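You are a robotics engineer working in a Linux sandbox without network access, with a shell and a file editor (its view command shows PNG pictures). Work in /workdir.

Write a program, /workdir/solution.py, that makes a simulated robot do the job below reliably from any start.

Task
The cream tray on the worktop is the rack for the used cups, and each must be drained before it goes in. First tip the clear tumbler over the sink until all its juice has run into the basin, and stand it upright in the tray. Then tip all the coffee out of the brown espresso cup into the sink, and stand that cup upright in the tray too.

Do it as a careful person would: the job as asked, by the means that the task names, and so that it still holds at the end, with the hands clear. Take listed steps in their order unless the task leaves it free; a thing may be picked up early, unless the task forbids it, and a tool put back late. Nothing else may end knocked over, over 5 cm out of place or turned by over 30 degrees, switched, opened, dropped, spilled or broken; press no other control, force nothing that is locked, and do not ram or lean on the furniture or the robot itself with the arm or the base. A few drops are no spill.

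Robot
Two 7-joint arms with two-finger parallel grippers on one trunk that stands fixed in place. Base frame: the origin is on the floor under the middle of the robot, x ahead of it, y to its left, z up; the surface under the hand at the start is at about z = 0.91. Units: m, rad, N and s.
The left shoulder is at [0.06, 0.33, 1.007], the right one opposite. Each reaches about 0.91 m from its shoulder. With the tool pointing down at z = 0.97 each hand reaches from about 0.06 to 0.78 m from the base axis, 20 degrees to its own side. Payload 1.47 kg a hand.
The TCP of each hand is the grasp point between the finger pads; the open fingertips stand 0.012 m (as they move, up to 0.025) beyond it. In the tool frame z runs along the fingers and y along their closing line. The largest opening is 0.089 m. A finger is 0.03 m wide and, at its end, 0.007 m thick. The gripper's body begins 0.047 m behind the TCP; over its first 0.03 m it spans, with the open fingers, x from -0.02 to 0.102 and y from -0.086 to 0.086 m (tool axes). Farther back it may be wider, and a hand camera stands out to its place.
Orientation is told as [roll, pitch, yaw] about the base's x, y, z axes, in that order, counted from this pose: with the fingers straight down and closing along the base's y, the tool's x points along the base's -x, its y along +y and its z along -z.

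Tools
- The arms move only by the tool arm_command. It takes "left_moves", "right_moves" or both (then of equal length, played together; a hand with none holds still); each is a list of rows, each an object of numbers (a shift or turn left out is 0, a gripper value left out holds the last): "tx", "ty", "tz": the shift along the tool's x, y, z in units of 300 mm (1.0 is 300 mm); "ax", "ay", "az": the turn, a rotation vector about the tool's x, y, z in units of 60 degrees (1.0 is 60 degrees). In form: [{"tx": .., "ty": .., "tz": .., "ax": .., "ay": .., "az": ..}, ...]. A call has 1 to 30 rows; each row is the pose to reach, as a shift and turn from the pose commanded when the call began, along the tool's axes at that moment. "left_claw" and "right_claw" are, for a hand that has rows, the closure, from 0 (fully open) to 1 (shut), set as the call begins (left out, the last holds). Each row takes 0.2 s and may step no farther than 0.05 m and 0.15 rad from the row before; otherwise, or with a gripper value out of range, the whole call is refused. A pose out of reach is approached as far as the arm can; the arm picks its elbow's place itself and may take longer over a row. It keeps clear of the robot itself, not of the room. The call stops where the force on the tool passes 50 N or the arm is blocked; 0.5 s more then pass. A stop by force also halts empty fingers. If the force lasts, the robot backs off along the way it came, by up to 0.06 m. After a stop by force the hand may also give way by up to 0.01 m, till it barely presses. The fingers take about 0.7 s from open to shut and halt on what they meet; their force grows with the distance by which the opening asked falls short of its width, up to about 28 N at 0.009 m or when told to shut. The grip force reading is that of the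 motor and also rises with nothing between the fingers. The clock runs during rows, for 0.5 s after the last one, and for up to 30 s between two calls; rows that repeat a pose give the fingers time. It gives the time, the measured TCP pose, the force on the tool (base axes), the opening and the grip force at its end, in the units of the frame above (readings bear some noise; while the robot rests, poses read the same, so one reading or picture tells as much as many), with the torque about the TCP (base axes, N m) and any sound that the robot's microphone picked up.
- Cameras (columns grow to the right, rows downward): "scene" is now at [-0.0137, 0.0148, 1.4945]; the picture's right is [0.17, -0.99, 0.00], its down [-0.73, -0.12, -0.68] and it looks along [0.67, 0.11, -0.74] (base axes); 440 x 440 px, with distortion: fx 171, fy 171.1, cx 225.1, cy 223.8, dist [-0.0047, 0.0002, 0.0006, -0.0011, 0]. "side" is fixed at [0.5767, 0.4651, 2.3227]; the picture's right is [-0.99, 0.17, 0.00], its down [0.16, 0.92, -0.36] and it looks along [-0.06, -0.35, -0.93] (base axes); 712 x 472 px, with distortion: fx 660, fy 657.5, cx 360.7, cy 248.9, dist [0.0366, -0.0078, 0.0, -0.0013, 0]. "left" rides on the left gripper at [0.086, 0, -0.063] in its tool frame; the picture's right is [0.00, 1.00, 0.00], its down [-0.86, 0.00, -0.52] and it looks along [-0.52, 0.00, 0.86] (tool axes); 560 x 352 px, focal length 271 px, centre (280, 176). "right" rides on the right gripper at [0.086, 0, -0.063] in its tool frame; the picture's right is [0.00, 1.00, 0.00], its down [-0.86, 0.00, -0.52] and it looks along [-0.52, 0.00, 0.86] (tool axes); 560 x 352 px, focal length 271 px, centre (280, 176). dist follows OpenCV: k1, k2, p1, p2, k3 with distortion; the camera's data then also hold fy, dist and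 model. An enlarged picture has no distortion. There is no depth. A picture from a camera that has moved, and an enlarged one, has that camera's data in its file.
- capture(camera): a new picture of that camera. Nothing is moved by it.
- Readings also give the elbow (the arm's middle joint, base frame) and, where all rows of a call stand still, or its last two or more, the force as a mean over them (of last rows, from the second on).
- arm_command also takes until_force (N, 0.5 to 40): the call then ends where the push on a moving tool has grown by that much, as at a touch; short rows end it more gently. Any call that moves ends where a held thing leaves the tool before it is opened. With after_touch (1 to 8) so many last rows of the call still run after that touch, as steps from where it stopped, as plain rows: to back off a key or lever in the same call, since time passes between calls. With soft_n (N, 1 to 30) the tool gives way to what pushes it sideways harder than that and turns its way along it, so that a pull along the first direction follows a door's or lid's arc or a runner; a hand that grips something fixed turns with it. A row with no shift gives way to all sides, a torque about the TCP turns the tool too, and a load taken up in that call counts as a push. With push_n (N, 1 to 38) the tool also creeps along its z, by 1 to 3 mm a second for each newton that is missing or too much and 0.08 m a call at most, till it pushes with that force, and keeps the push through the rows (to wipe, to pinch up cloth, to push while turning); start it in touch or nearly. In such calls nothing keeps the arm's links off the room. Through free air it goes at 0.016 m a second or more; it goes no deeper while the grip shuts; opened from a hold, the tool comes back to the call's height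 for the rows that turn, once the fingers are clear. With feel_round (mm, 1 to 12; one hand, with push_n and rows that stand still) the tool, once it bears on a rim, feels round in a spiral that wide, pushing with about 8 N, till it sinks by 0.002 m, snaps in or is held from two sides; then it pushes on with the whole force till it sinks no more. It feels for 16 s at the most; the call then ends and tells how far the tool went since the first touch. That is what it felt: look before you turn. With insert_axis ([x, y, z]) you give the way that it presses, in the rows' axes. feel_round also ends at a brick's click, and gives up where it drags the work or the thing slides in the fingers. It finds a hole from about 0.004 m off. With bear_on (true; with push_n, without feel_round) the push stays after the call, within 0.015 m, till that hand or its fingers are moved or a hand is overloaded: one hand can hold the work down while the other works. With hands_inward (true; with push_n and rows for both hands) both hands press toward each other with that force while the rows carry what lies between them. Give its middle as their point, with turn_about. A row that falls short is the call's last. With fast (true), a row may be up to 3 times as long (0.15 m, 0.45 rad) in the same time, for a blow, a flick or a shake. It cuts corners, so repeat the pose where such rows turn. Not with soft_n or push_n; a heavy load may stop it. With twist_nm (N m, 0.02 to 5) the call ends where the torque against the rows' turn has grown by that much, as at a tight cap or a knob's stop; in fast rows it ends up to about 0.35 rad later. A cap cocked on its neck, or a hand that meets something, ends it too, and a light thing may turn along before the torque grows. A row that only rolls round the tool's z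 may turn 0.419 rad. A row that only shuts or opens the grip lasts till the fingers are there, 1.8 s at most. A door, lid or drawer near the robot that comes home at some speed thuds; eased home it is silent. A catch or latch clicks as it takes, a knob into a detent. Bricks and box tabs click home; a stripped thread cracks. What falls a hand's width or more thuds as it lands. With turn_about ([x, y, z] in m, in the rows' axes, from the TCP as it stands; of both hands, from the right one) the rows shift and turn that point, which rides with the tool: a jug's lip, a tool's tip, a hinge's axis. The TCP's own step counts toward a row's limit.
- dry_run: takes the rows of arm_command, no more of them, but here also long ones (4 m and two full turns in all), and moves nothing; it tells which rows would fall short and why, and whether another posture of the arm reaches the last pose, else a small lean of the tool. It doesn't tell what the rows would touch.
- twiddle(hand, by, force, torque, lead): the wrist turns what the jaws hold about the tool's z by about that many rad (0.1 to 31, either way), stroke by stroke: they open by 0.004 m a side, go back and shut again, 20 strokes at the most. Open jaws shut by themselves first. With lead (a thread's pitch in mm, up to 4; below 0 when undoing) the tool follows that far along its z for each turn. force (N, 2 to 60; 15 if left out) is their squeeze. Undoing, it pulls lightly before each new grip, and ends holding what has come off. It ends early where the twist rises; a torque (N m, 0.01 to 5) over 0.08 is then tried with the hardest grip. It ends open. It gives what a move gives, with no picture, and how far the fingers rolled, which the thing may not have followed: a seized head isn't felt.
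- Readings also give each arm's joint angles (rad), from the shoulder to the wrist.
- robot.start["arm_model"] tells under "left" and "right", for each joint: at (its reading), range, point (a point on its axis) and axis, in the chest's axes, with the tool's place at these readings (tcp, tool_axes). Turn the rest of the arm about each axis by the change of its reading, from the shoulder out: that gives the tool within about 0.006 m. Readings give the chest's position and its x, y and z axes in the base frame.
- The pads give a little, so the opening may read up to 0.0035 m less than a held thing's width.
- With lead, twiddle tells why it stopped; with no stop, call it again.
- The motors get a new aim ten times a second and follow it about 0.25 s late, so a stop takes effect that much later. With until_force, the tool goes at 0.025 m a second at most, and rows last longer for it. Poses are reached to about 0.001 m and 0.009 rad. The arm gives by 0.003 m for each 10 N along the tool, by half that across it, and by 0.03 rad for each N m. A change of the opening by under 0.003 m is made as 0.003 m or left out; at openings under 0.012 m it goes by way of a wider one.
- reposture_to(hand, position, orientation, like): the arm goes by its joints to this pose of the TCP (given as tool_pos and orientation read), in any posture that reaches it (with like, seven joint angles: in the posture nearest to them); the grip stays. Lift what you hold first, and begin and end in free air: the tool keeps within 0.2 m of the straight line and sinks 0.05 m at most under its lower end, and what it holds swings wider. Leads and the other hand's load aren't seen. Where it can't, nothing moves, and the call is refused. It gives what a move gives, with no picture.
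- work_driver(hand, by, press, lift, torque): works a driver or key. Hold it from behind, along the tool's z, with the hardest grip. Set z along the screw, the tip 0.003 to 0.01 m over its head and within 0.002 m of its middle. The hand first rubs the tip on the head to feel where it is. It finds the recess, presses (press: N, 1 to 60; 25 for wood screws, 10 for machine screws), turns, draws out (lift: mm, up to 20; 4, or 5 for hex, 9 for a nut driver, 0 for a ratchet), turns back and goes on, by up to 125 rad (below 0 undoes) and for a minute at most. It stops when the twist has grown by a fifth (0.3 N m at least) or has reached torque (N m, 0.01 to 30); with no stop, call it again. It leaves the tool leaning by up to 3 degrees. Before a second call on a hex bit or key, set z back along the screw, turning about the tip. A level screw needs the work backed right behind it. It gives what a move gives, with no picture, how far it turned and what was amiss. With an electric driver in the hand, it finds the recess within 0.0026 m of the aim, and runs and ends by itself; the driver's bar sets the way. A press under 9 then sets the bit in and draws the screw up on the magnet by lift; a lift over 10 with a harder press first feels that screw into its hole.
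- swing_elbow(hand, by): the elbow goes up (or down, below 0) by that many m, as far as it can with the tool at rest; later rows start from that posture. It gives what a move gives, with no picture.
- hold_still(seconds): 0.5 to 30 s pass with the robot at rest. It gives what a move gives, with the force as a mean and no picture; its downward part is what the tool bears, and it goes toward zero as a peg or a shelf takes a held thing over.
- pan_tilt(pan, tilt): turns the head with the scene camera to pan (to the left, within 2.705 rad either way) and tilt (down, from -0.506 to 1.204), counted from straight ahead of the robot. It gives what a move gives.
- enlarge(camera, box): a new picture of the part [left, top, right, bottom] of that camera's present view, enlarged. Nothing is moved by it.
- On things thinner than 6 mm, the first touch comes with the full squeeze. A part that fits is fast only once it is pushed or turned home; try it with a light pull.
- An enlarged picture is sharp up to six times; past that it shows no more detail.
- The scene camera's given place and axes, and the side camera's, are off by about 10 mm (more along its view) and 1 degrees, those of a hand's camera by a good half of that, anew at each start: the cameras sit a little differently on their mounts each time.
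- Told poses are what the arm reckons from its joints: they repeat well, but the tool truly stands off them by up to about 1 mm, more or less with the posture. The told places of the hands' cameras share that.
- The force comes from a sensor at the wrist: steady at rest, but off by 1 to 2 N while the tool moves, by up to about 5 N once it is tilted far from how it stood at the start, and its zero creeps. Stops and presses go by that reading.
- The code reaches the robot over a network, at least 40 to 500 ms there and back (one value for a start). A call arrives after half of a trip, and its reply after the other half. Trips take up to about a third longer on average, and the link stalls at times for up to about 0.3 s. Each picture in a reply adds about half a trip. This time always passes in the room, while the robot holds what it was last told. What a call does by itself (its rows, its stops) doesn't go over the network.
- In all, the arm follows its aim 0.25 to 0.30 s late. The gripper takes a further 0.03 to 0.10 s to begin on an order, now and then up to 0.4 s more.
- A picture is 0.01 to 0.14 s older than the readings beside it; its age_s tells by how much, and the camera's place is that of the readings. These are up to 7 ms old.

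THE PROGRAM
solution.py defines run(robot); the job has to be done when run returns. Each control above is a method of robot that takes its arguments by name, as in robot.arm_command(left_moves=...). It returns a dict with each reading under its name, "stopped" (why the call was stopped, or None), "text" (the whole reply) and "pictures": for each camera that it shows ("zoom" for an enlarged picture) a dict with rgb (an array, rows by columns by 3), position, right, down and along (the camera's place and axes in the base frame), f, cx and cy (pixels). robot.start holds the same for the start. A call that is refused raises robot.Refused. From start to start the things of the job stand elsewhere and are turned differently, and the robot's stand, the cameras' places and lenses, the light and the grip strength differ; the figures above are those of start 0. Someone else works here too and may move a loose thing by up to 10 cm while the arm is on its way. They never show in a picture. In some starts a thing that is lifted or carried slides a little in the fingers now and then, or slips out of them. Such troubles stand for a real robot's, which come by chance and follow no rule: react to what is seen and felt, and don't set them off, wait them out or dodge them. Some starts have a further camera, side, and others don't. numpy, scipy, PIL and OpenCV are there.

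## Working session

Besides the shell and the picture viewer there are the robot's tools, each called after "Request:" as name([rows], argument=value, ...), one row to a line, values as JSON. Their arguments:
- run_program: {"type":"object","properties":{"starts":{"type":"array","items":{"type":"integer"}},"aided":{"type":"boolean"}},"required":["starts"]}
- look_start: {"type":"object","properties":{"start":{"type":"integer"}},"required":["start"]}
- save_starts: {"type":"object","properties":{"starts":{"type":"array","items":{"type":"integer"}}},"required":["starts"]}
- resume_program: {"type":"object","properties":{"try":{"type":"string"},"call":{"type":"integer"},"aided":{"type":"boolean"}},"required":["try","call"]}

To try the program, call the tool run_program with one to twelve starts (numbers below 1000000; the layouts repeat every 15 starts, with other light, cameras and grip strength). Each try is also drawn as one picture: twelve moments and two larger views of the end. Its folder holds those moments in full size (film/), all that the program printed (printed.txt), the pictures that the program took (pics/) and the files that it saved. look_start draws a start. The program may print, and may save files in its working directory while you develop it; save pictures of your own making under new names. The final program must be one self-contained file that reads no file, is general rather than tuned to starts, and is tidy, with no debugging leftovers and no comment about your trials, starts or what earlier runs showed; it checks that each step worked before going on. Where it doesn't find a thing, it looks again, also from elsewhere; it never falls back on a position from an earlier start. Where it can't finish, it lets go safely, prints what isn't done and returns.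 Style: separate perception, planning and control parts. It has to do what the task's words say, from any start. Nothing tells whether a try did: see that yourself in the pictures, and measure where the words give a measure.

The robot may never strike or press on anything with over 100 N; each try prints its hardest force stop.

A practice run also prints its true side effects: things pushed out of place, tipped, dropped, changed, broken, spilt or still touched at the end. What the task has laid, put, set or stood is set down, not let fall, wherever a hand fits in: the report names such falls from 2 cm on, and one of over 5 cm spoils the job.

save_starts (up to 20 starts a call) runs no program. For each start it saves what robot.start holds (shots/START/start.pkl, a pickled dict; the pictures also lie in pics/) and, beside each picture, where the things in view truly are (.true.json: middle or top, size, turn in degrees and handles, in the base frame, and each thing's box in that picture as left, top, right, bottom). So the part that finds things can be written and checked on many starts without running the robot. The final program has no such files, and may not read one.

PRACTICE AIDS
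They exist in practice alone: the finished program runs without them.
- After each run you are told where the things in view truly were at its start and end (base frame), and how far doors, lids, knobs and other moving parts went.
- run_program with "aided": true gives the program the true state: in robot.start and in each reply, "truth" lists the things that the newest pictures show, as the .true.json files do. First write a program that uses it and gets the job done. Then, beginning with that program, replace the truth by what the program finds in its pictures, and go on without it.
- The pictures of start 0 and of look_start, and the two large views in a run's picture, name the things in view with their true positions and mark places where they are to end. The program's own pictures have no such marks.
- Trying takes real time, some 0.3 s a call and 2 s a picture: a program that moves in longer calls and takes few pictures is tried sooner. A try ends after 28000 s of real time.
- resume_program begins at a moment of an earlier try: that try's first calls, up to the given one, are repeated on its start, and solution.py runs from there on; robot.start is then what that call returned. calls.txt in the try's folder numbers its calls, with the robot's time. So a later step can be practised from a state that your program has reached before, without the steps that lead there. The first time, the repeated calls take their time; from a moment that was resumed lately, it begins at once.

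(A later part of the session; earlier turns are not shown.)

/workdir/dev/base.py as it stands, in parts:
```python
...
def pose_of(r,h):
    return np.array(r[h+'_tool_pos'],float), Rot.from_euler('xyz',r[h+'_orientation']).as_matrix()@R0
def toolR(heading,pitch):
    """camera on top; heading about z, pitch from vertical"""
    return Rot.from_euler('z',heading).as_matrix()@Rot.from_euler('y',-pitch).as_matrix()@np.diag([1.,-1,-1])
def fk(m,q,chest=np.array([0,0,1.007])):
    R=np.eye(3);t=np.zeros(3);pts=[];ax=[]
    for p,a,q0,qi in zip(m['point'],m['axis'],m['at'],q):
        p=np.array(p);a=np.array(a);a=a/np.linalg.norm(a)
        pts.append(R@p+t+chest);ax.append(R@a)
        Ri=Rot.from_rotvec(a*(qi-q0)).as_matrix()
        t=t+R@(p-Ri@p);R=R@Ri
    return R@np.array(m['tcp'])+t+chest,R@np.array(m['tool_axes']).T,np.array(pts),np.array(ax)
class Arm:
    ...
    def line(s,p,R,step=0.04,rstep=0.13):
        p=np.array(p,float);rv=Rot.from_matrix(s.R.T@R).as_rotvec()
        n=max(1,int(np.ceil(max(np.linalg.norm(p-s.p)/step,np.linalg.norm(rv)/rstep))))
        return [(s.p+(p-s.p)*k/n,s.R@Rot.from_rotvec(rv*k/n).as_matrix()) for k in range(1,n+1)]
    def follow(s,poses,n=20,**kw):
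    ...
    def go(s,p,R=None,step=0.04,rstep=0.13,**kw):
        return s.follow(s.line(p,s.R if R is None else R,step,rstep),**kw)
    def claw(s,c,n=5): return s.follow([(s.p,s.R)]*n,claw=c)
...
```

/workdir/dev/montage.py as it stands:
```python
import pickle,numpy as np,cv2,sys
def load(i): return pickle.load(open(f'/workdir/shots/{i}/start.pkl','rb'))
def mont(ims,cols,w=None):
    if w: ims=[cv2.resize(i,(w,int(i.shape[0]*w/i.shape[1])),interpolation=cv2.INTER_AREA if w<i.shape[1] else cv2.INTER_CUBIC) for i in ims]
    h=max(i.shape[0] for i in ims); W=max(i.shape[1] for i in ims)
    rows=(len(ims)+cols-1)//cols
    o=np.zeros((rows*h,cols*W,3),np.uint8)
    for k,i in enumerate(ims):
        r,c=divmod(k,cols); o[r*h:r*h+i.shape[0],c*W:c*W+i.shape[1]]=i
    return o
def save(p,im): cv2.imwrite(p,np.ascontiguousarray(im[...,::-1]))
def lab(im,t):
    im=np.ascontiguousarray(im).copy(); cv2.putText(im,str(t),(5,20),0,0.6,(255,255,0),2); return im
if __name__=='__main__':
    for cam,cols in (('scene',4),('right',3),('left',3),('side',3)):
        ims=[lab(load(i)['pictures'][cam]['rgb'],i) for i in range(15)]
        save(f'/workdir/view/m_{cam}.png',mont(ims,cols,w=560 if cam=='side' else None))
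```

View /workdir/runs/002_start0/film.png

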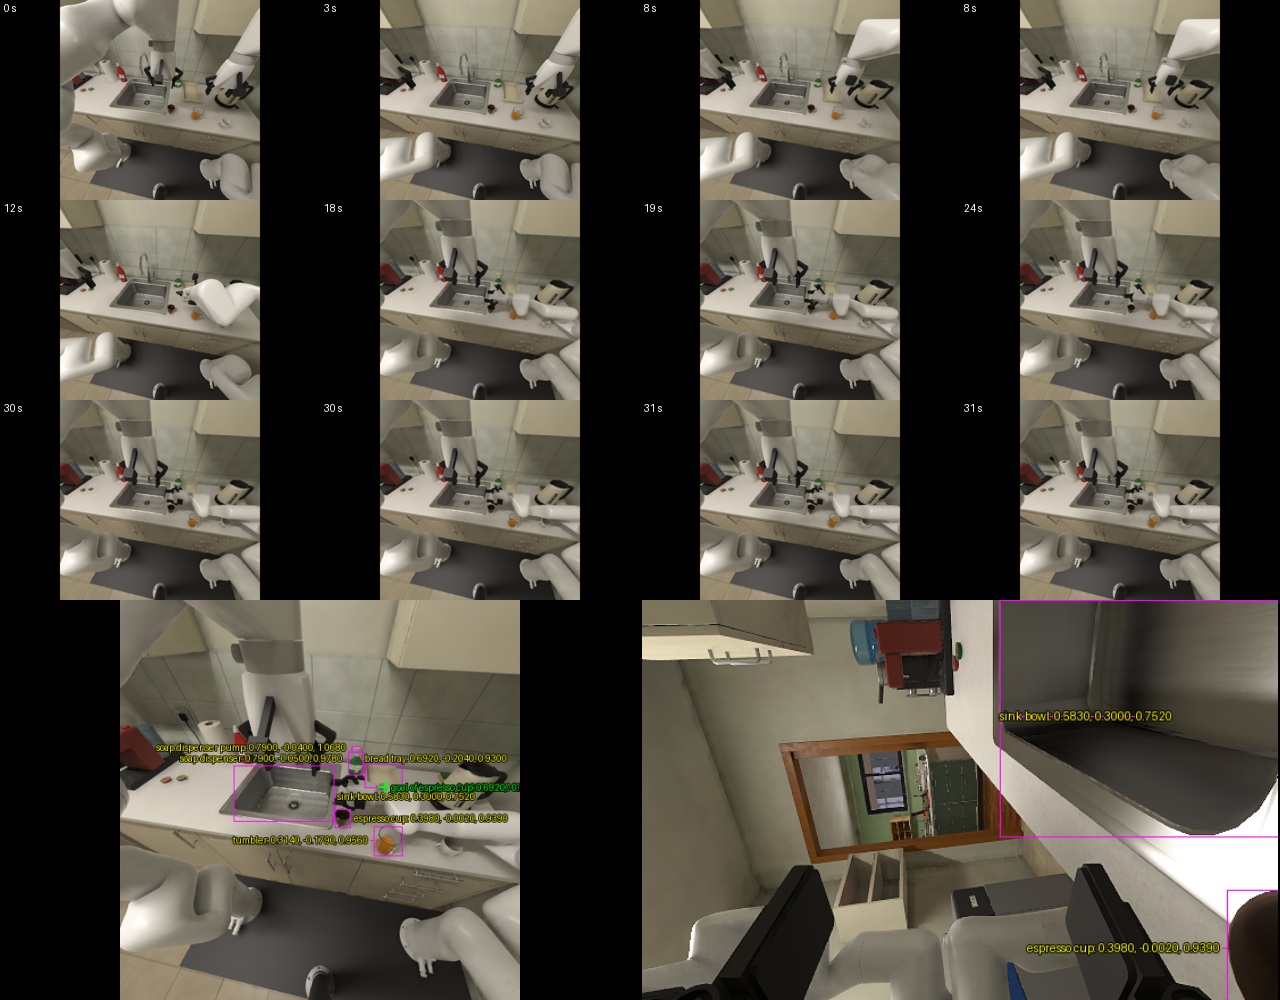

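```bash
cd /workdir; cat > dev/mp.py <<'E'
import sys,cv2,numpy as np,os
sys.path.insert(0,'/workdir/dev')
from montage import *
# usage: mp.py out cols width files...
out,cols,w=sys.argv[1],int(sys.argv[2]),int(sys.argv[3])
ims=[lab(cv2.imread(f)[...,::-1],os.path.basename(f)[:-4]) for f in sys.argv[4:]]
save('/workdir/view/'+out+'.png',mont(ims,cols,w or None))
E
P=runs/002_start0/pics; python3 dev/mp.py a 3 0 $P/017_left.png $P/021_left.png $P/025_left.png $P/030_left.png $P/010_right.png $P/012_right.png
```

```text
(no output)
```

View /workdir/view/a.png

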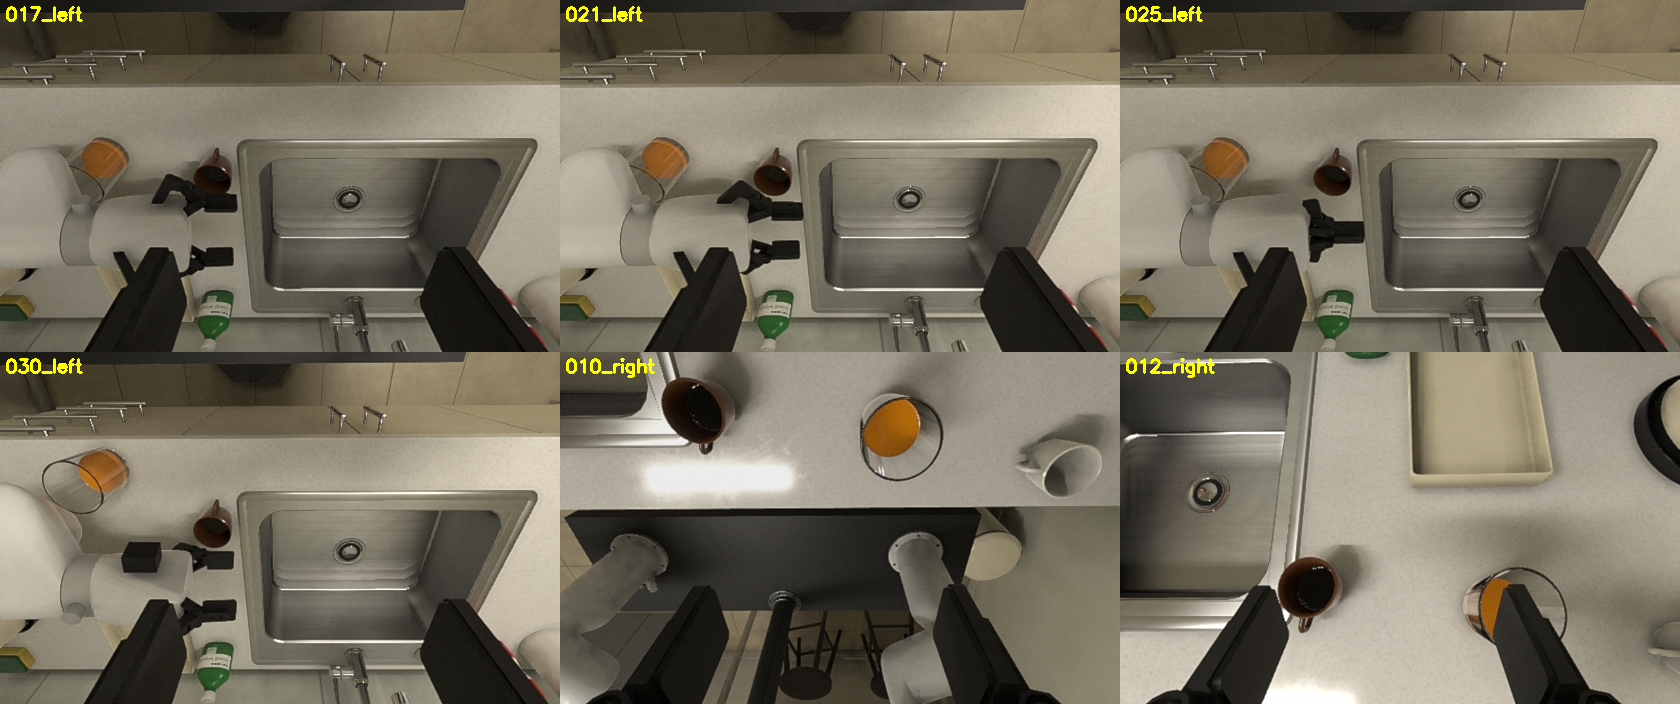

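```bash
cd /workdir; cat > dev/exp2.py <<'E'
def run(robot):
    L=Arm(robot,'left');Rr=Arm(robot,'right')
    log=[]
    def snap(tag,cam,box=None):
        r=robot.capture(camera=cam) if box is None else robot.enlarge(camera=cam,box=[int(b) for b in box])
        log.append((tag,r,Rr.last,L.last)); return r
    def zoomon(tag,p,half):
        c=robot.start['pictures']['scene'];d=p-c['position']
        u=c['cx']+c['f']*(d@c['right'])/(d@c['along']);v=c['cy']+c['f']*(d@c['down'])/(d@c['along'])
        r=snap(tag,'scene',[max(0,u-half),max(0,v-half),min(440,u+half),min(440,v+half)]); print({k:(v.shape if k=='rgb' else v) for k,v in r['pictures']['zoom'].items()})
    r=L.go([0.2,0.5,1.25])
    Rr.go([0.36,-0.15,1.25])
    R=Rr.R
    Rr.follow([(Rr.p,R@Rot.from_euler('z',k*np.pi/8).as_matrix()) for k in range(1,9)],n=8)
    P=np.array([0.30,0.08,1.27])
    cam=robot.start['pictures']['scene']['position']
    v=P+[0,-0.06,0]-cam; v/=np.linalg.norm(v)
    z=np.array([0,1.,0]); z-=v*(v@z); z/=np.linalg.norm(z)
    x=-v; Ra=np.column_stack([x,np.cross(z,x),z])
    Rr.go(P,toolR(0.8,0.8))
    Rr.go(P,Ra@Rot.from_euler('z',np.pi/2).as_matrix())
    for tag,ang in (('xside',np.pi/2),('top',0),):
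        Rr.go(P,Ra@Rot.from_euler('z',ang).as_matrix())
        snap(tag,'scene')
        zoomon(tag,P-0.07*z,80)
    Rr.claw(0.15,3); zoomon('c15',P-0.07*z,80); snap('c15','right')
    Rr.claw(0.33,3); zoomon('c33',P-0.07*z,80); snap('c33','right')
    Rr.claw(1,3); zoomon('c100',P-0.07*z,80); snap('c100','right')
    Rr.claw(0,3); snap('c0','right'); snap('c0z','right',[100,200,200,300]); snap('c0z','right',[0,0,560,352]);snap('c0z','right',[140,88,420,264])
    for t,r,_,_ in log[-3:]: print({k:(v.shape if k=='rgb' else v) for k,v in r['pictures']['zoom'].items()})
    pickle.dump(log,open('log.pkl','wb'))
E
cat dev/base.py dev/exp2.py > solution.py
```

```text
(no output)
```

Request:
run_program(starts=[0], aided=true)

```text
start 0: the program ran to its end; ended at 28 s after 25 calls; force stops 0; side effects: none; picture: runs/003_start0/film.png
truly, at the start (base frame, m): tumbler middle [0.383, -0.214, 0.956], turned -18.0 degrees; sink bowl middle [0.583, 0.3, 0.752], turned -90.0 degrees; bread tray middle [0.692, -0.204, 0.93], turned 0.0 degrees; espresso cup middle [0.398, -0.002, 0.939], turned 170.0 degrees; espresso cup middle [0.339, -0.411, 0.939], turned 90.0 degrees; kettle lid middle [0.621, -0.535, 1.125], turned to -0.0 degrees (shut 0.0, open 82.0)
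truly, at the end (base frame, m): tumbler middle [0.383, -0.214, 0.956], turned -18.0 degrees; sink bowl middle [0.583, 0.3, 0.752], turned -90.0 degrees; bread tray middle [0.692, -0.204, 0.93], turned 0.0 degrees; espresso cup middle [0.398, -0.002, 0.939], turned 170.0 degrees
truly, parts that move: kettle lid turns from 0 (shut) to 82 (open) degrees: -0 at the start, -0 to -0 on the way, -0 at the end
, -0.375, -0.084, -1.401] F [-0.1, -1.0, -1.3] gap 0.0889 0.0 stop None
{'position': array([-0.0137,  0.0148,  1.4945]), 'right': array([ 0.1656, -0.9862,  0.    ]), 'down': array([-0.726 , -0.1219, -0.6768]), 'along': array([ 0.6674,  0.1121, -0.7362]), 'f': 467.8, 'cx': 148.1, 'cy': 315.9, 'age_s': 0.033, 'rgb': (440, 440, 3)}
right t 18.9 p [0.2997 0.08   1.2702] err 0.0004 0.004 q [2.143, -1.093, -0.97, 2.492, -0.374, -0.082, -1.401] F [-0.1, -1.0, -1.3] gap 0.0759 0.0 stop None
{'position': array([-0.0137,  0.0148,  1.4945]), 'right': array([ 0.1656, -0.9862,  0.    ]), 'down': array([-0.726 , -0.1219, -0.6768]), 'along': array([ 0.6674,  0.1121, -0.7362]), 'f': 467.8, 'cx': 148.1, 'cy': 315.9, 'age_s': 0.033, 'rgb': (440, 440, 3)}
right t 21.0 p [0.2997 0.08   1.2702] err 0.0004 0.004 q [2.143, -1.093, -0.97, 2.492, -0.374, -0.082, -1.401] F [-0.1, -1.0, -1.3] gap 0.0601 0.0 stop None
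{'position': array([-0.0137,  0.0148,  1.4945]), 'right': array([ 0.1656, -0.9862,  0.    ]), 'down': array([-0.726 , -0.1219, -0.6768]), 'along': array([ 0.6674,  0.1121, -0.7362]), 'f': 467.8, 'cx': 148.1, 'cy': 315.9, 'age_s': 0.043, 'rgb': (440, 440, 3)}
right t 23.5 p [0.2997 0.08   1.2702] err 0.0004 0.004 q [2.143, -1.093, -0.97, 2.492, -0.374, -0.082, -1.401] F [-0.1, -1.0, -1.3] gap 0.0 22.8 stop None
{'position': array([-0.0137,  0.0148,  1.4945]), 'right': array([ 0.1656, -0.9862,  0.    ]), 'down': array([-0.726 , -0.1219, -0.6768]), 'along': array([ 0.6674,  0.1121, -0.7362]), 'f': 467.8, 'cx': 148.1, 'cy': 315.9, 'age_s': 0.045, 'rgb': (440, 440, 3)}
right t 26.1 p [0.2997 0.08   1.2702] err 0.0004 0.004 q [2.143, -1.093, -0.97, 2.492, -0.374, -0.082, -1.401] F [0.0, -0.9, -1.3] gap 0.0889 0.0 stop None
{'position': array([0.2314, 0.0152, 1.3193]), 'right': array([ 0.5808, -0.001 ,  0.8141]), 'down': array([ 0.7037, -0.5023, -0.5025]), 'along': array([ 0.4094,  0.8647, -0.2911]), 'f': 953.9, 'cx': 737.6, 'cy': -84.5, 'age_s': 0.044, 'rgb': (352, 560, 3)}
{'position': array([0.2314, 0.0152, 1.3193]), 'right': array([ 0.5808, -0.001 ,  0.8141]), 'down': array([ 0.7037, -0.5023, -0.5025]), 'along': array([ 0.4094,  0.8647, -0.291 ]), 'f': 271.0, 'cx': 280.0, 'cy': 176.0, 'age_s': 0.052, 'rgb': (352, 560, 3)}
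{'position': array([0.2314, 0.0152, 1.3193]), 'right': array([ 0.5808, -0.001 ,  0.8141]), 'down': array([ 0.7037, -0.5023, -0.5025]), 'along': array([ 0.4094,  0.8647, -0.2911]), 'f': 542.0, 'cx': 280.0, 'cy': 176.0, 'age_s': 0.04, 'rgb': (352, 560, 3)}
```

```bash
cd /workdir; cat > dev/grid1.py <<'E'
import sys;sys.path.insert(0,'/workdir/dev')
from base import *;from montage import *
log=pickle.load(open('runs/003_start0/log.pkl','rb'))
def proj(c,P):
    d=np.atleast_2d(P)-c['position'];return np.c_[c['cx']+c['f']*(d@c['right'])/(d@c['along']),c['cy']+c['f']*(d@c['down'])/(d@c['along'])]
ims=[]
for tag,r,rl,ll in log:
    if 'zoom' in r['pictures'] and tag!='c0z':
        c=r['pictures']['zoom'];p,R=pose_of(rl,'right');im=cv2.resize(c['rgb'],None,fx=2,fy=2,interpolation=cv2.INTER_CUBIC)
        ax=0 if tag=='xside' else 1
        for z in np.arange(-0.24,0.041,0.02):
            a,b=proj(c,[p+R[:,2]*z+R[:,ax]*s for s in(-.1,.1)])*2
            cv2.line(im,tuple(map(int,a)),tuple(map(int,b)),(255,0,0) if abs(z)<1e-6 else (0,255,255),1)
        for s in np.arange(-0.1,0.101,0.02):
            a,b=proj(c,[p+R[:,2]*z+R[:,ax]*s for z in(-.24,.04)])*2
            cv2.line(im,tuple(map(int,a)),tuple(map(int,b)),(255,0,0) if abs(s)<1e-6 else (0,255,255),1)
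        ims.append(lab(im,tag))
save('view/a.png',mont([ims[0],ims[1],ims[3],ims[4]],2))
E
python3 dev/grid1.py
```

```text
(no output)
```

View /workdir/view/a.png

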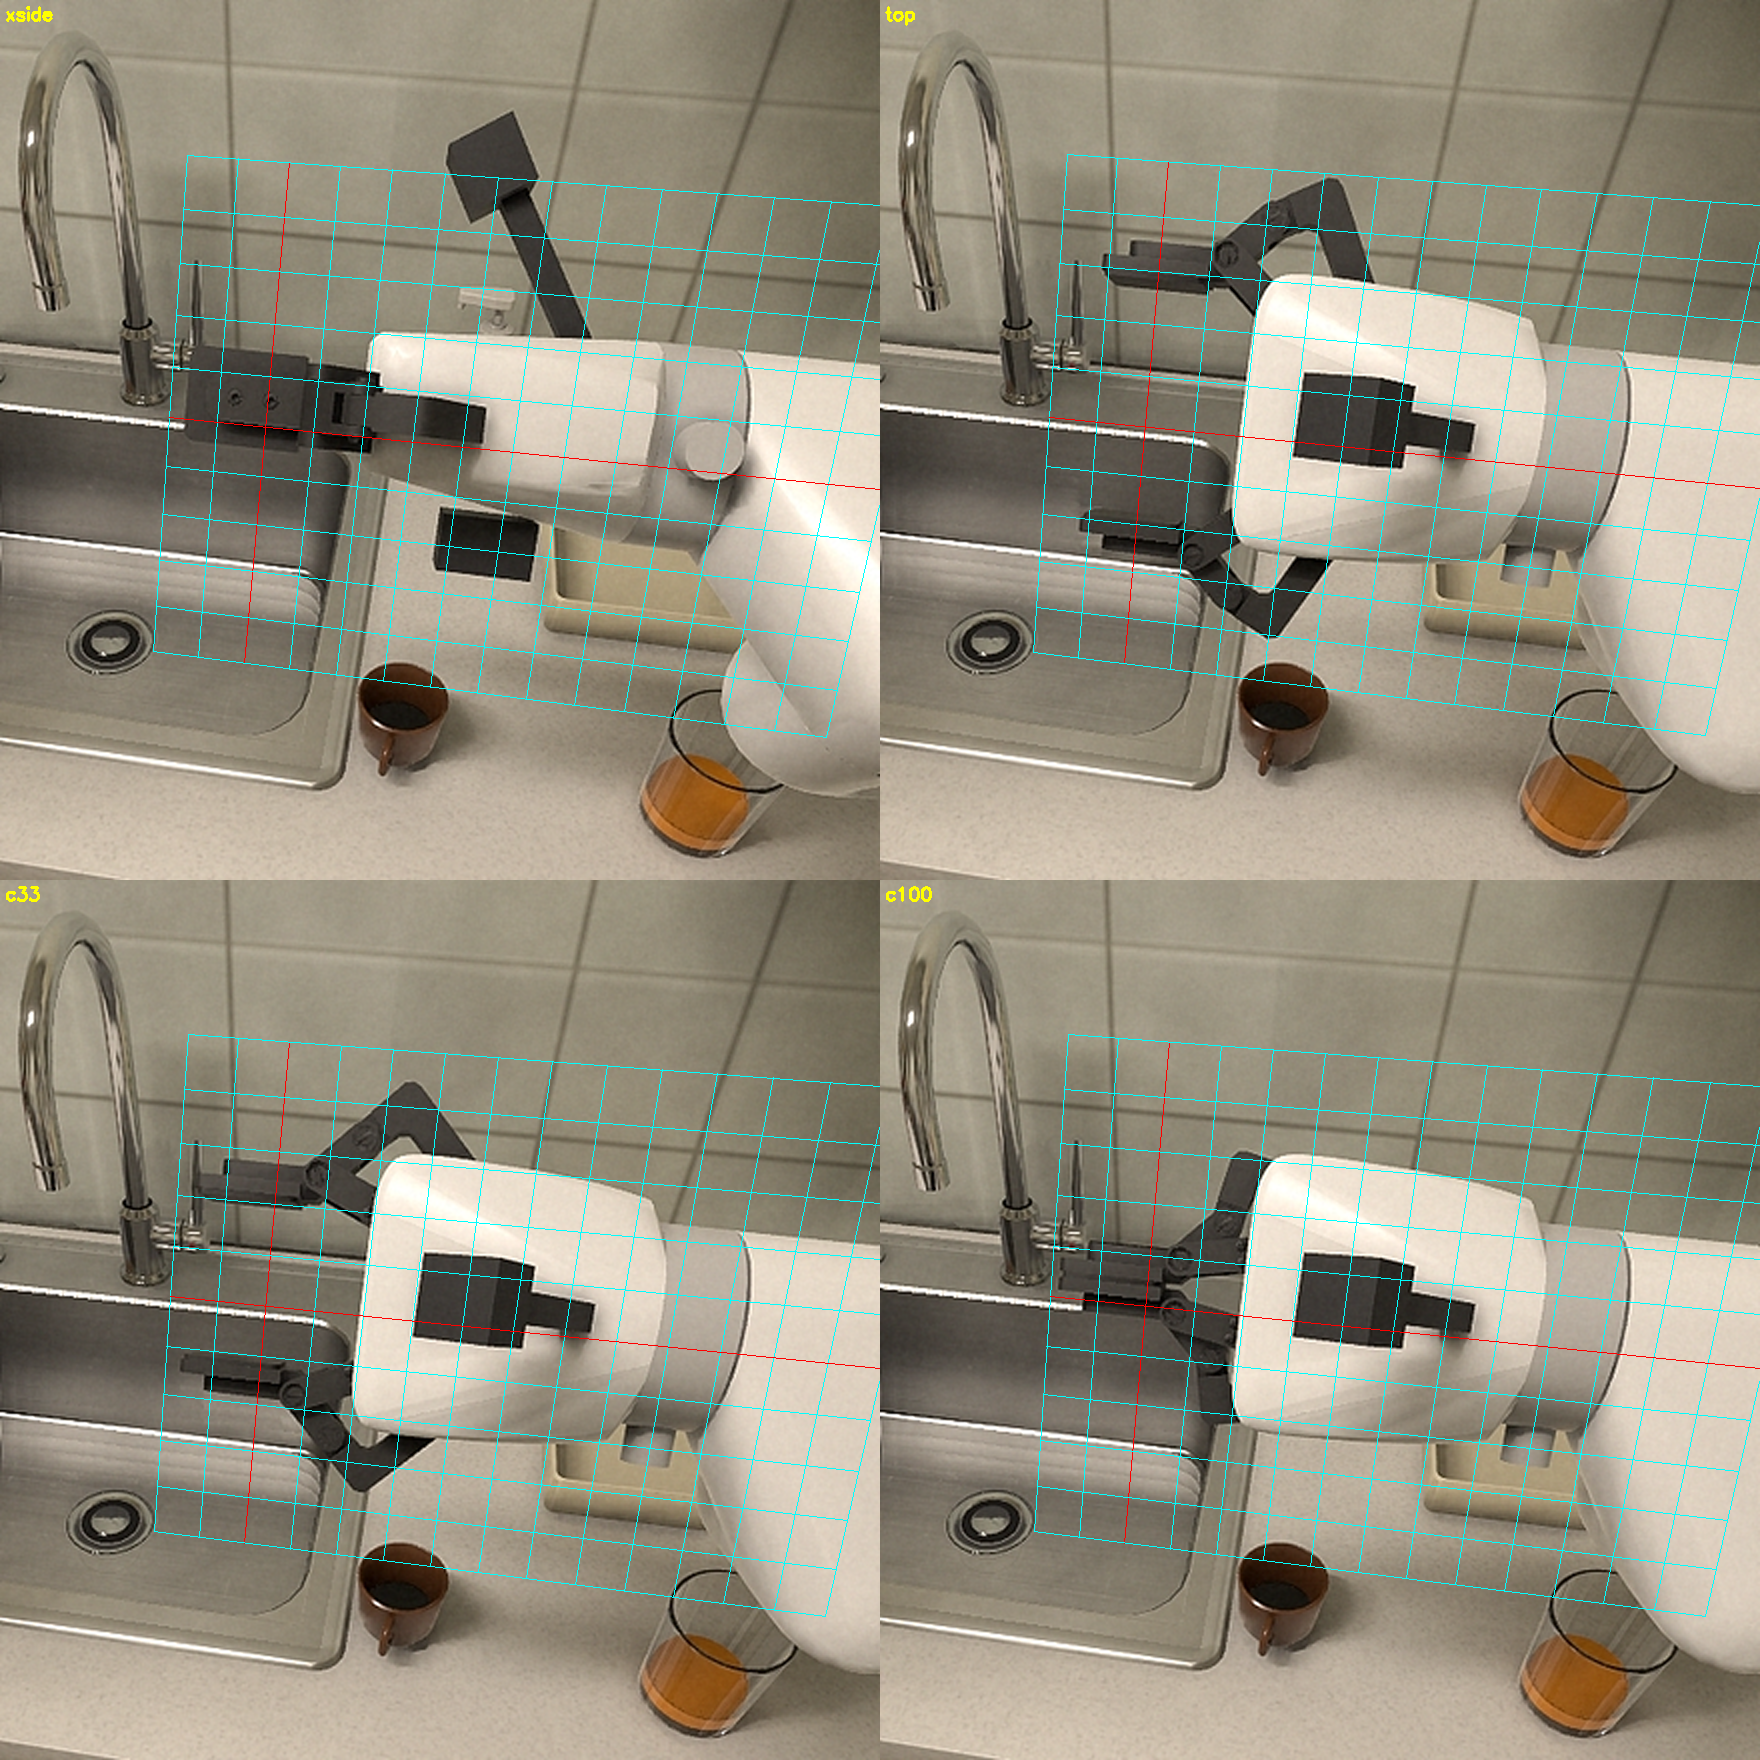

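```bash
cd /workdir; cat > dev/vis.py <<'E'
import sys;sys.path.insert(0,'/workdir/dev')
from base import *;from montage import *
import json,glob
def proj(c,P):
    d=np.asarray(P,float)-c['position'];z=d@c['along'];x=d@c['right']/z;y=d@c['down']/z
    if 'dist' in c:
        k1,k2,p1,p2,k3=c['dist'];r2=x*x+y*y;s=1+k1*r2+k2*r2**2+k3*r2**3
        x,y=x*s+2*p1*x*y+p2*(r2+2*x*x),y*s+p1*(r2+2*y*y)+2*p2*x*y
    return np.stack([c['cx']+c['f']*x,c['cy']+c.get('fy',c['f'])*y],-1)
def ray(c,u,v):
    d=c['along']+c['right']*(u-c['cx'])/c['f']+c['down']*(v-c['cy'])/c.get('fy',c['f']);return d/np.linalg.norm(d)
def topview(c,z,x0,x1,y0,y1,res=0.001,grid=0.05):
    xs=np.arange(x1,x0,-res);ys=np.arange(y1,y0,-res)
    X,Y=np.meshgrid(xs,ys,indexing='ij');uv=proj(c,np.stack([X,Y,np.full_like(X,z)],-1)).astype(np.float32)-0.5
    im=cv2.remap(c['rgb'],uv[...,0],uv[...,1],cv2.INTER_CUBIC)
    if grid:
        for x in np.arange(np.ceil(x0/grid)*grid,x1,grid):
            r=int(round((x1-x)/res)); im[min(r,len(im)-1),::3]=(0,255,255); cv2.putText(im,'%.2f'%x,(0,r),0,0.4,(255,0,0),1)
        for y in np.arange(np.ceil(y0/grid)*grid,y1,grid):
            r=int(round((y1-y)/res)); im[::3,min(r,im.shape[1]-1)]=(0,255,255); cv2.putText(im,'%.2f'%y,(r,12),0,0.4,(255,0,0),1)
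    return im
def truth(i):
    T={}
    for f in sorted(glob.glob(f'/workdir/shots/{i}/pics/*.true.json')):
        for t in json.load(open(f))['things']:
            n=t['name']
            if n=='espresso cup': n='white' if t['yaw']==90 and t['centre'][1]<-0.3 else 'cup'
            T[n]=t
    return T
E
python3 - <<'E'
import sys;sys.path.insert(0,'/workdir/dev')
from vis import *
for i in range(15):
    s=load(i);o=[]
    for h in('left','right'):
        c=s['pictures'][h];p,R=pose_of(s,h);o.append((c['f'],c['cx'],c['cy'],np.round(R.T@(c['position']-p),4),np.round(R.T@c['along'],3)))
    c=s['pictures']['scene']
    print(i,o[1],o[0][0],c['f'],c['position'],s['head pan, tilt'],s['right_joint angles'])
s=load(9);print(truth(9)['sink bowl'])
a=topview(s['pictures']['left'],0.912,0.28,1.0,-0.1,0.7)
b=topview(load(5)['pictures']['side'],0.912,0.28,1.0,-0.8,0.0)
save('view/a.png',mont([a,b],2))
E
```

```text
0 (271.0, 280.0, 176.0, array([ 0.0857, -0.    , -0.0631]), array([-0.519, -0.001,  0.855])) 271.0 171.0 [-0.0137  0.0148  1.4945] [0.166, 0.827] [1.15, -0.548, -0.419, 1.695, -0.229, 1.946, -2.442]
1 (271.0, 280.0, 176.0, array([ 0.0867, -0.0005, -0.0628]), array([-0.518, -0.001,  0.855])) 271.0 209.2 [-0.0074  0.0117  1.5041] [0.124, 0.724] [1.197, -0.565, -0.45, 1.799, -0.246, 1.852, -2.403]
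2 (271.0, 280.0, 176.0, array([ 0.086 , -0.0005, -0.0627]), array([-0.518, -0.002,  0.855])) 271.0 228.3 [-0.0165  0.0121  1.49  ] [0.141, 0.88] [1.747, -0.674, -0.897, 1.621, -0.548, 1.927, -2.379]
3 (271.0, 280.0, 176.0, array([ 0.0856, -0.0009, -0.063 ]), array([-0.517, -0.001,  0.856])) 271.0 194.5 [-0.0187  0.0145  1.4877] [0.173, 0.906] [0.932, -0.394, -0.154, 1.464, -0.066, 2.07, -2.386]
4 (271.0, 280.0, 176.0, array([ 0.086 ,  0.0005, -0.0628]), array([-0.518,  0.   ,  0.855])) 271.0 199.5 [-0.0103  0.0094  1.4987] [0.103, 0.782] [1.15, -0.443, -0.435, 1.766, -0.185, 1.778, -2.428]
5 (271.0, 280.0, 176.0, array([ 0.0857,  0.0003, -0.0629]), array([-0.516,  0.   ,  0.857])) 271.0 173.9 [-0.0078 -0.0018  1.5022] [-0.019, 0.744] [1.414, -0.468, -0.564, 1.482, -0.276, 2.049, -2.372]
6 (271.0, 280.0, 176.0, array([ 0.0868, -0.0002, -0.063 ]), array([-0.517,  0.001,  0.856])) 271.0 189.5 [-0.0117  0.002   1.4958] [0.023, 0.813] [1.187, -0.497, -0.456, 1.791, -0.216, 1.799, -2.409]
7 (271.0, 280.0, 176.0, array([ 0.0868, -0.0005, -0.0632]), array([-0.518, -0.001,  0.856])) 271.0 183.6 [-0.0096  0.019   1.5024] [0.202, 0.742] [1.215, -0.459, -0.466, 1.628, -0.215, 1.922, -2.426]
8 (271.0, 280.0, 176.0, array([ 0.0855, -0.0004, -0.0631]), array([-0.516, -0.001,  0.857])) 271.0 225.2 [-0.0069  0.0137  1.5055] [0.143, 0.709] [1.204, -0.585, -0.433, 1.644, -0.26, 2.025, -2.421]
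9 (271.0, 280.0, 176.0, array([ 0.0867, -0.    , -0.0626]), array([-0.519,  0.001,  0.855])) 271.0 215.5 [-0.0088  0.0207  1.5044] [0.218, 0.721] [1.0, -0.243, -0.351, 1.396, -0.089, 1.97, -2.519]
10 (271.0, 280.0, 176.0, array([ 0.0869,  0.0003, -0.0631]), array([-0.518, -0.001,  0.856])) 271.0 199.7 [-0.0115  0.0055  1.4963] [0.061, 0.806] [1.148, -0.557, -0.415, 1.689, -0.234, 1.958, -2.442]
11 (271.0, 280.0, 176.0, array([ 0.0858,  0.0005, -0.0629]), array([-0.517, -0.001,  0.856])) 271.0 195.9 [-0.0117  0.0149  1.4977] [0.162, 0.792] [1.267, -0.428, -0.501, 1.571, -0.216, 1.941, -2.417]
12 (271.0, 280.0, 176.0, array([ 0.0868,  0.0004, -0.0628]), array([-0.517, -0.001,  0.856])) 271.0 216.6 [-0.0131  0.0143  1.4954] [0.161, 0.819] [1.33, -0.353, -0.557, 1.419, -0.202, 2.018, -2.431]
13 (271.0, 280.0, 176.0, array([ 0.0865, -0.0004, -0.063 ]), array([-0.517,  0.001,  0.856])) 271.0 176.0 [-0.0215  0.0145  1.4844] [0.178, 0.946] [1.201, -0.449, -0.463, 1.665, -0.204, 1.878, -2.426]
14 (271.0, 280.0, 176.0, array([ 0.0867,  0.0005, -0.0632]), array([-0.518, -0.001,  0.856])) 271.0 201.1 [-0.0181  0.0104  1.4879] [0.124, 0.904] [1.201, -0.517, -0.457, 1.74, -0.23, 1.866, -2.412]
{'name': 'sink bowl', 'centre': [0.633, 0.35, 0.752], 'size': [0.468, 0.381, 0.316], 'yaw': -90.0, 'tilt': 0, 'foot_top_z': [0.594, 0.91], 'box': [74, 27, 372, 270]}
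```

View /workdir/view/a.png

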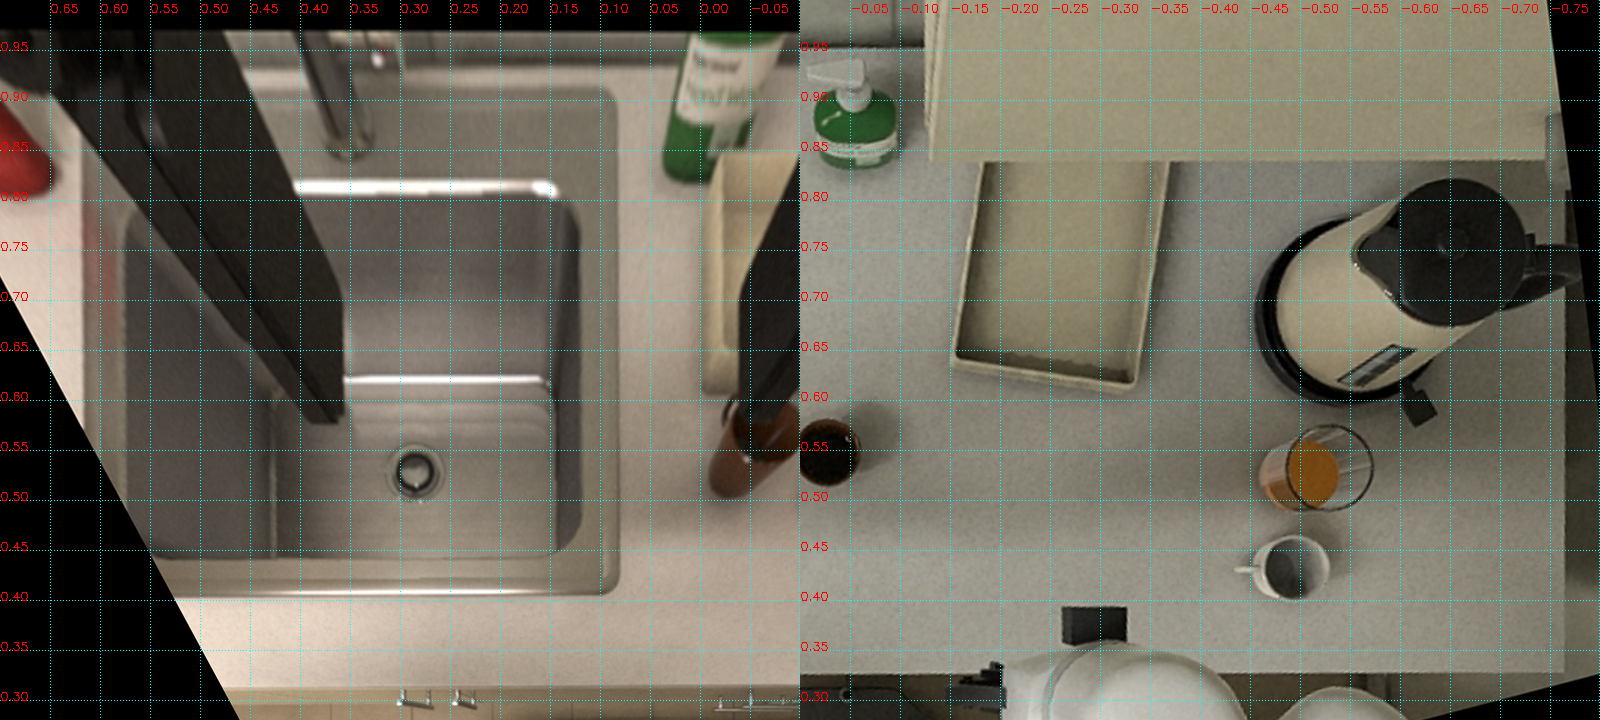

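Request:
save_starts(starts=[15,16,17,18,19,20,21,22,23,24,25,26,27,28,29,30,31,32,33,34])

```text
shots/15: start.pkl, pics/000_scene.true.json, pics/000_right.true.json, pics/000_left.true.json, pics/000_side.true.json
shots/16: start.pkl, pics/000_scene.true.json, pics/000_right.true.json, pics/000_left.true.json, pics/000_side.true.json
shots/17: start.pkl, pics/000_scene.true.json, pics/000_right.true.json, pics/000_left.true.json, pics/000_side.true.json
shots/18: start.pkl, pics/000_scene.true.json, pics/000_right.true.json, pics/000_left.true.json, pics/000_side.true.json
shots/19: start.pkl, pics/000_scene.true.json, pics/000_right.true.json, pics/000_left.true.json, pics/000_side.true.json
shots/20: start.pkl, pics/000_scene.true.json, pics/000_right.true.json, pics/000_left.true.json, pics/000_side.true.json
shots/21: start.pkl, pics/000_scene.true.json, pics/000_right.true.json, pics/000_left.true.json, pics/000_side.true.json
shots/22: start.pkl, pics/000_scene.true.json, pics/000_right.true.json, pics/000_left.true.json, pics/000_side.true.json
shots/23: start.pkl, pics/000_scene.true.json, pics/000_right.true.json, pics/000_left.true.json, pics/000_side.true.json
shots/24: start.pkl, pics/000_scene.true.json, pics/000_right.true.json, pics/000_left.true.json, pics/000_side.true.json
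shots/25: start.pkl, pics/000_scene.true.json, pics/000_right.true.json, pics/000_left.true.json, pics/000_side.true.json
shots/26: start.pkl, pics/000_scene.true.json, pics/000_right.true.json, pics/000_left.true.json, pics/000_side.true.json
shots/27: start.pkl, pics/000_scene.true.json, pics/000_right.true.json, pics/000_left.true.json, pics/000_side.true.json
shots/28: start.pkl, pics/000_scene.true.json, pics/000_right.true.json, pics/000_left.true.json, pics/000_side.true.json
shots/29: start.pkl, pics/000_scene.true.json, pics/000_right.true.json, pics/000_left.true.json, pics/000_side.true.json
shots/30: start.pkl, pics/000_scene.true.json, pics/000_right.true.json, pics/000_left.true.json, pics/000_side.true.json
shots/31: start.pkl, pics/000_scene.true.json, pics/000_right.true.json, pics/000_left.true.json, pics/000_side.true.json
shots/32: start.pkl, pics/000_scene.true.json, pics/000_right.true.json, pics/000_left.true.json, pics/000_side.true.json
shots/33: start.pkl, pics/000_scene.true.json, pics/000_right.true.json, pics/000_left.true.json, pics/000_side.true.json
shots/34: start.pkl, pics/000_scene.true.json, pics/000_right.true.json, pics/000_left.true.json, pics/000_side.true.json
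```

```bash
cd /workdir; python3 - <<'E'
import sys;sys.path.insert(0,'/workdir/dev')
from vis import *
for i in (0,15,30,5,20,9,24):
    T=truth(i);print(i,[(k,T[k]['centre'][:2],T[k].get('yaw')) for k in ('tumbler','cup','bread tray','sink bowl')],list(load(i)['pictures']),load(i)['right_tool_pos'])
s=load(0);m=s['arm_model']['right']
def ik(q,p,R):
    for _ in range(6):
        P,Q,pts,ax=fk(m,q)
        e=np.r_[p-P,Rot.from_matrix(R@Q.T).as_rotvec()]
        J=np.r_[np.cross(ax,P-pts).T,ax.T]
        q=q+J.T@np.linalg.solve(J@J.T+1e-5*np.eye(6),e)
    return q
class A(Arm):
    def __init__(s): s.p,s.R=pose_of(load(0),'right'); s.q=np.array(m['at'])
    def follow(s,poses,**k):
        for p,R in poses: s.q=ik(s.q,p,R)
        s.p,s.R=poses[-1]; print(np.round(s.q,3))
a=A();a.go([0.36,-0.15,1.2]);R=a.R
a.follow([(a.p,R@Rot.from_euler('z',k*np.pi/8).as_matrix()) for k in range(1,9)])
a.go([0.38,-0.1,1.15],toolR(0,0.8))
a.go([0.42,0.05,1.05],toolR(np.pi/2,np.pi/2*0.9))
print('real: [1.18,-0.38,-0.452,1.689,-0.168,1.798,-2.423] [0.604,-0.33,-0.047,1.693,-0.014,1.78,0.559] [0.553,-0.735,0.244,2.417,-0.48,0.897,0.984] ~[2.124,-1.292,-1.517,2.463,-1.201,-0.007,-0.152]')
E
grep '^right t' runs/003_start0/printed.txt | cut -c1-130 | head -8
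```

```text
0 [('tumbler', [0.383, -0.214], -18.0), ('cup', [0.398, -0.002], 170.0), ('bread tray', [0.692, -0.204], 0.0), ('sink bowl', [0.583, 0.3], -90.0)] ['scene', 'right', 'left', 'side'] [0.3256, -0.217, 1.2306]
15 [('tumbler', [0.383, -0.214], -18.0), ('cup', [0.398, -0.002], 170.0), ('bread tray', [0.692, -0.204], 0.0), ('sink bowl', [0.583, 0.3], -90.0)] ['scene', 'right', 'left', 'side'] [0.3581, -0.1596, 1.1807]
30 [('tumbler', [0.383, -0.214], -18.0), ('cup', [0.398, -0.002], 170.0), ('bread tray', [0.692, -0.204], 0.0), ('sink bowl', [0.583, 0.3], -90.0)] ['scene', 'right', 'left', 'side'] [0.3237, -0.2206, 1.2786]
5 [('tumbler', [0.511, -0.482], 92.0), ('cup', [0.534, -0.013], 66.0), ('bread tray', [0.754, -0.251], -9.0), ('sink bowl', [0.633, 0.3], -90.0)] ['scene', 'right', 'left', 'side'] [0.3363, -0.2003, 1.2654]
20 [('tumbler', [0.511, -0.482], 92.0), ('cup', [0.534, -0.013], 66.0), ('bread tray', [0.754, -0.251], -9.0), ('sink bowl', [0.633, 0.3], -90.0)] ['scene', 'right', 'left', 'side'] [0.2874, -0.6596, 1.1824]
9 [('tumbler', [0.505, -0.138], 53.0), ('cup', [0.531, -0.025], 24.0), ('bread tray', [0.696, -0.15], 90.0), ('sink bowl', [0.633, 0.35], -90.0)] ['scene', 'right', 'left', 'side'] [0.3602, -0.1523, 1.2617]
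24 [('tumbler', [0.505, -0.138], 53.0), ('cup', [0.531, -0.025], 24.0), ('bread tray', [0.696, -0.15], 90.0), ('sink bowl', [0.634, 0.35], -90.0)] ['scene', 'right', 'left', 'side'] [0.3528, -0.1699, 1.2555]
[ 1.19  -0.384 -0.459  1.691 -0.17   1.796 -2.421]
[ 0.643 -0.331 -0.076  1.695 -0.024  1.778  0.565]
[ 0.564 -0.732  0.238  2.416 -0.49   0.9    0.992]
[ 2.202 -1.643 -1.513  2.403 -1.164  0.272 -0.416]
real: [1.18,-0.38,-0.452,1.689,-0.168,1.798,-2.423] [0.604,-0.33,-0.047,1.693,-0.014,1.78,0.559] [0.553,-0.735,0.244,2.417,-0.48,0.897,0.984] ~[2.124,-1.292,-1.517,2.463,-1.201,-0.007,-0.152]
right t 4.2 p [ 0.36   -0.1502  1.2506] err 0.0006 0.002 q [1.189, -0.281, -0.473, 1.445, -0.136, 1.946, -2.463] F [0.2, 0.1, 0.1]
right t 6.5 p [ 0.3601 -0.1501  1.2502] err 0.0002 0.007 q [0.73, -0.241, -0.143, 1.447, -0.037, 1.937, 0.581] F [-0.2, 0.1, -0.4]
right t 9.1 p [0.2996 0.0803 1.2706] err 0.0008 0.002 q [0.956, -0.476, 0.127, 1.977, -0.202, 0.873, 0.361] F [0.0, -0.3, -0.8] ga
right t 11.7 p [0.3    0.0802 1.2691] err 0.0009 0.003 q [2.11, -1.056, -0.815, 2.494, 0.398, -0.087, -0.463] F [0.2, -1.1, -1.0] 
right t 12.6 p [0.2997 0.0802 1.2701] err 0.0004 0.003 q [2.108, -1.054, -0.813, 2.491, 0.398, -0.084, -0.461] F [-0.1, -1.2, -1.1
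right t 16.7 p [0.2996 0.0802 1.2702] err 0.0005 0.005 q [2.143, -1.093, -0.97, 2.492, -0.375, -0.084, -1.401] F [-0.1, -1.0, -1.3
right t 18.9 p [0.2997 0.08   1.2702] err 0.0004 0.004 q [2.143, -1.093, -0.97, 2.492, -0.374, -0.082, -1.401] F [-0.1, -1.0, -1.3
right t 21.0 p [0.2997 0.08   1.2702] err 0.0004 0.004 q [2.143, -1.093, -0.97, 2.492, -0.374, -0.082, -1.401] F [-0.1, -1.0, -1.3
```

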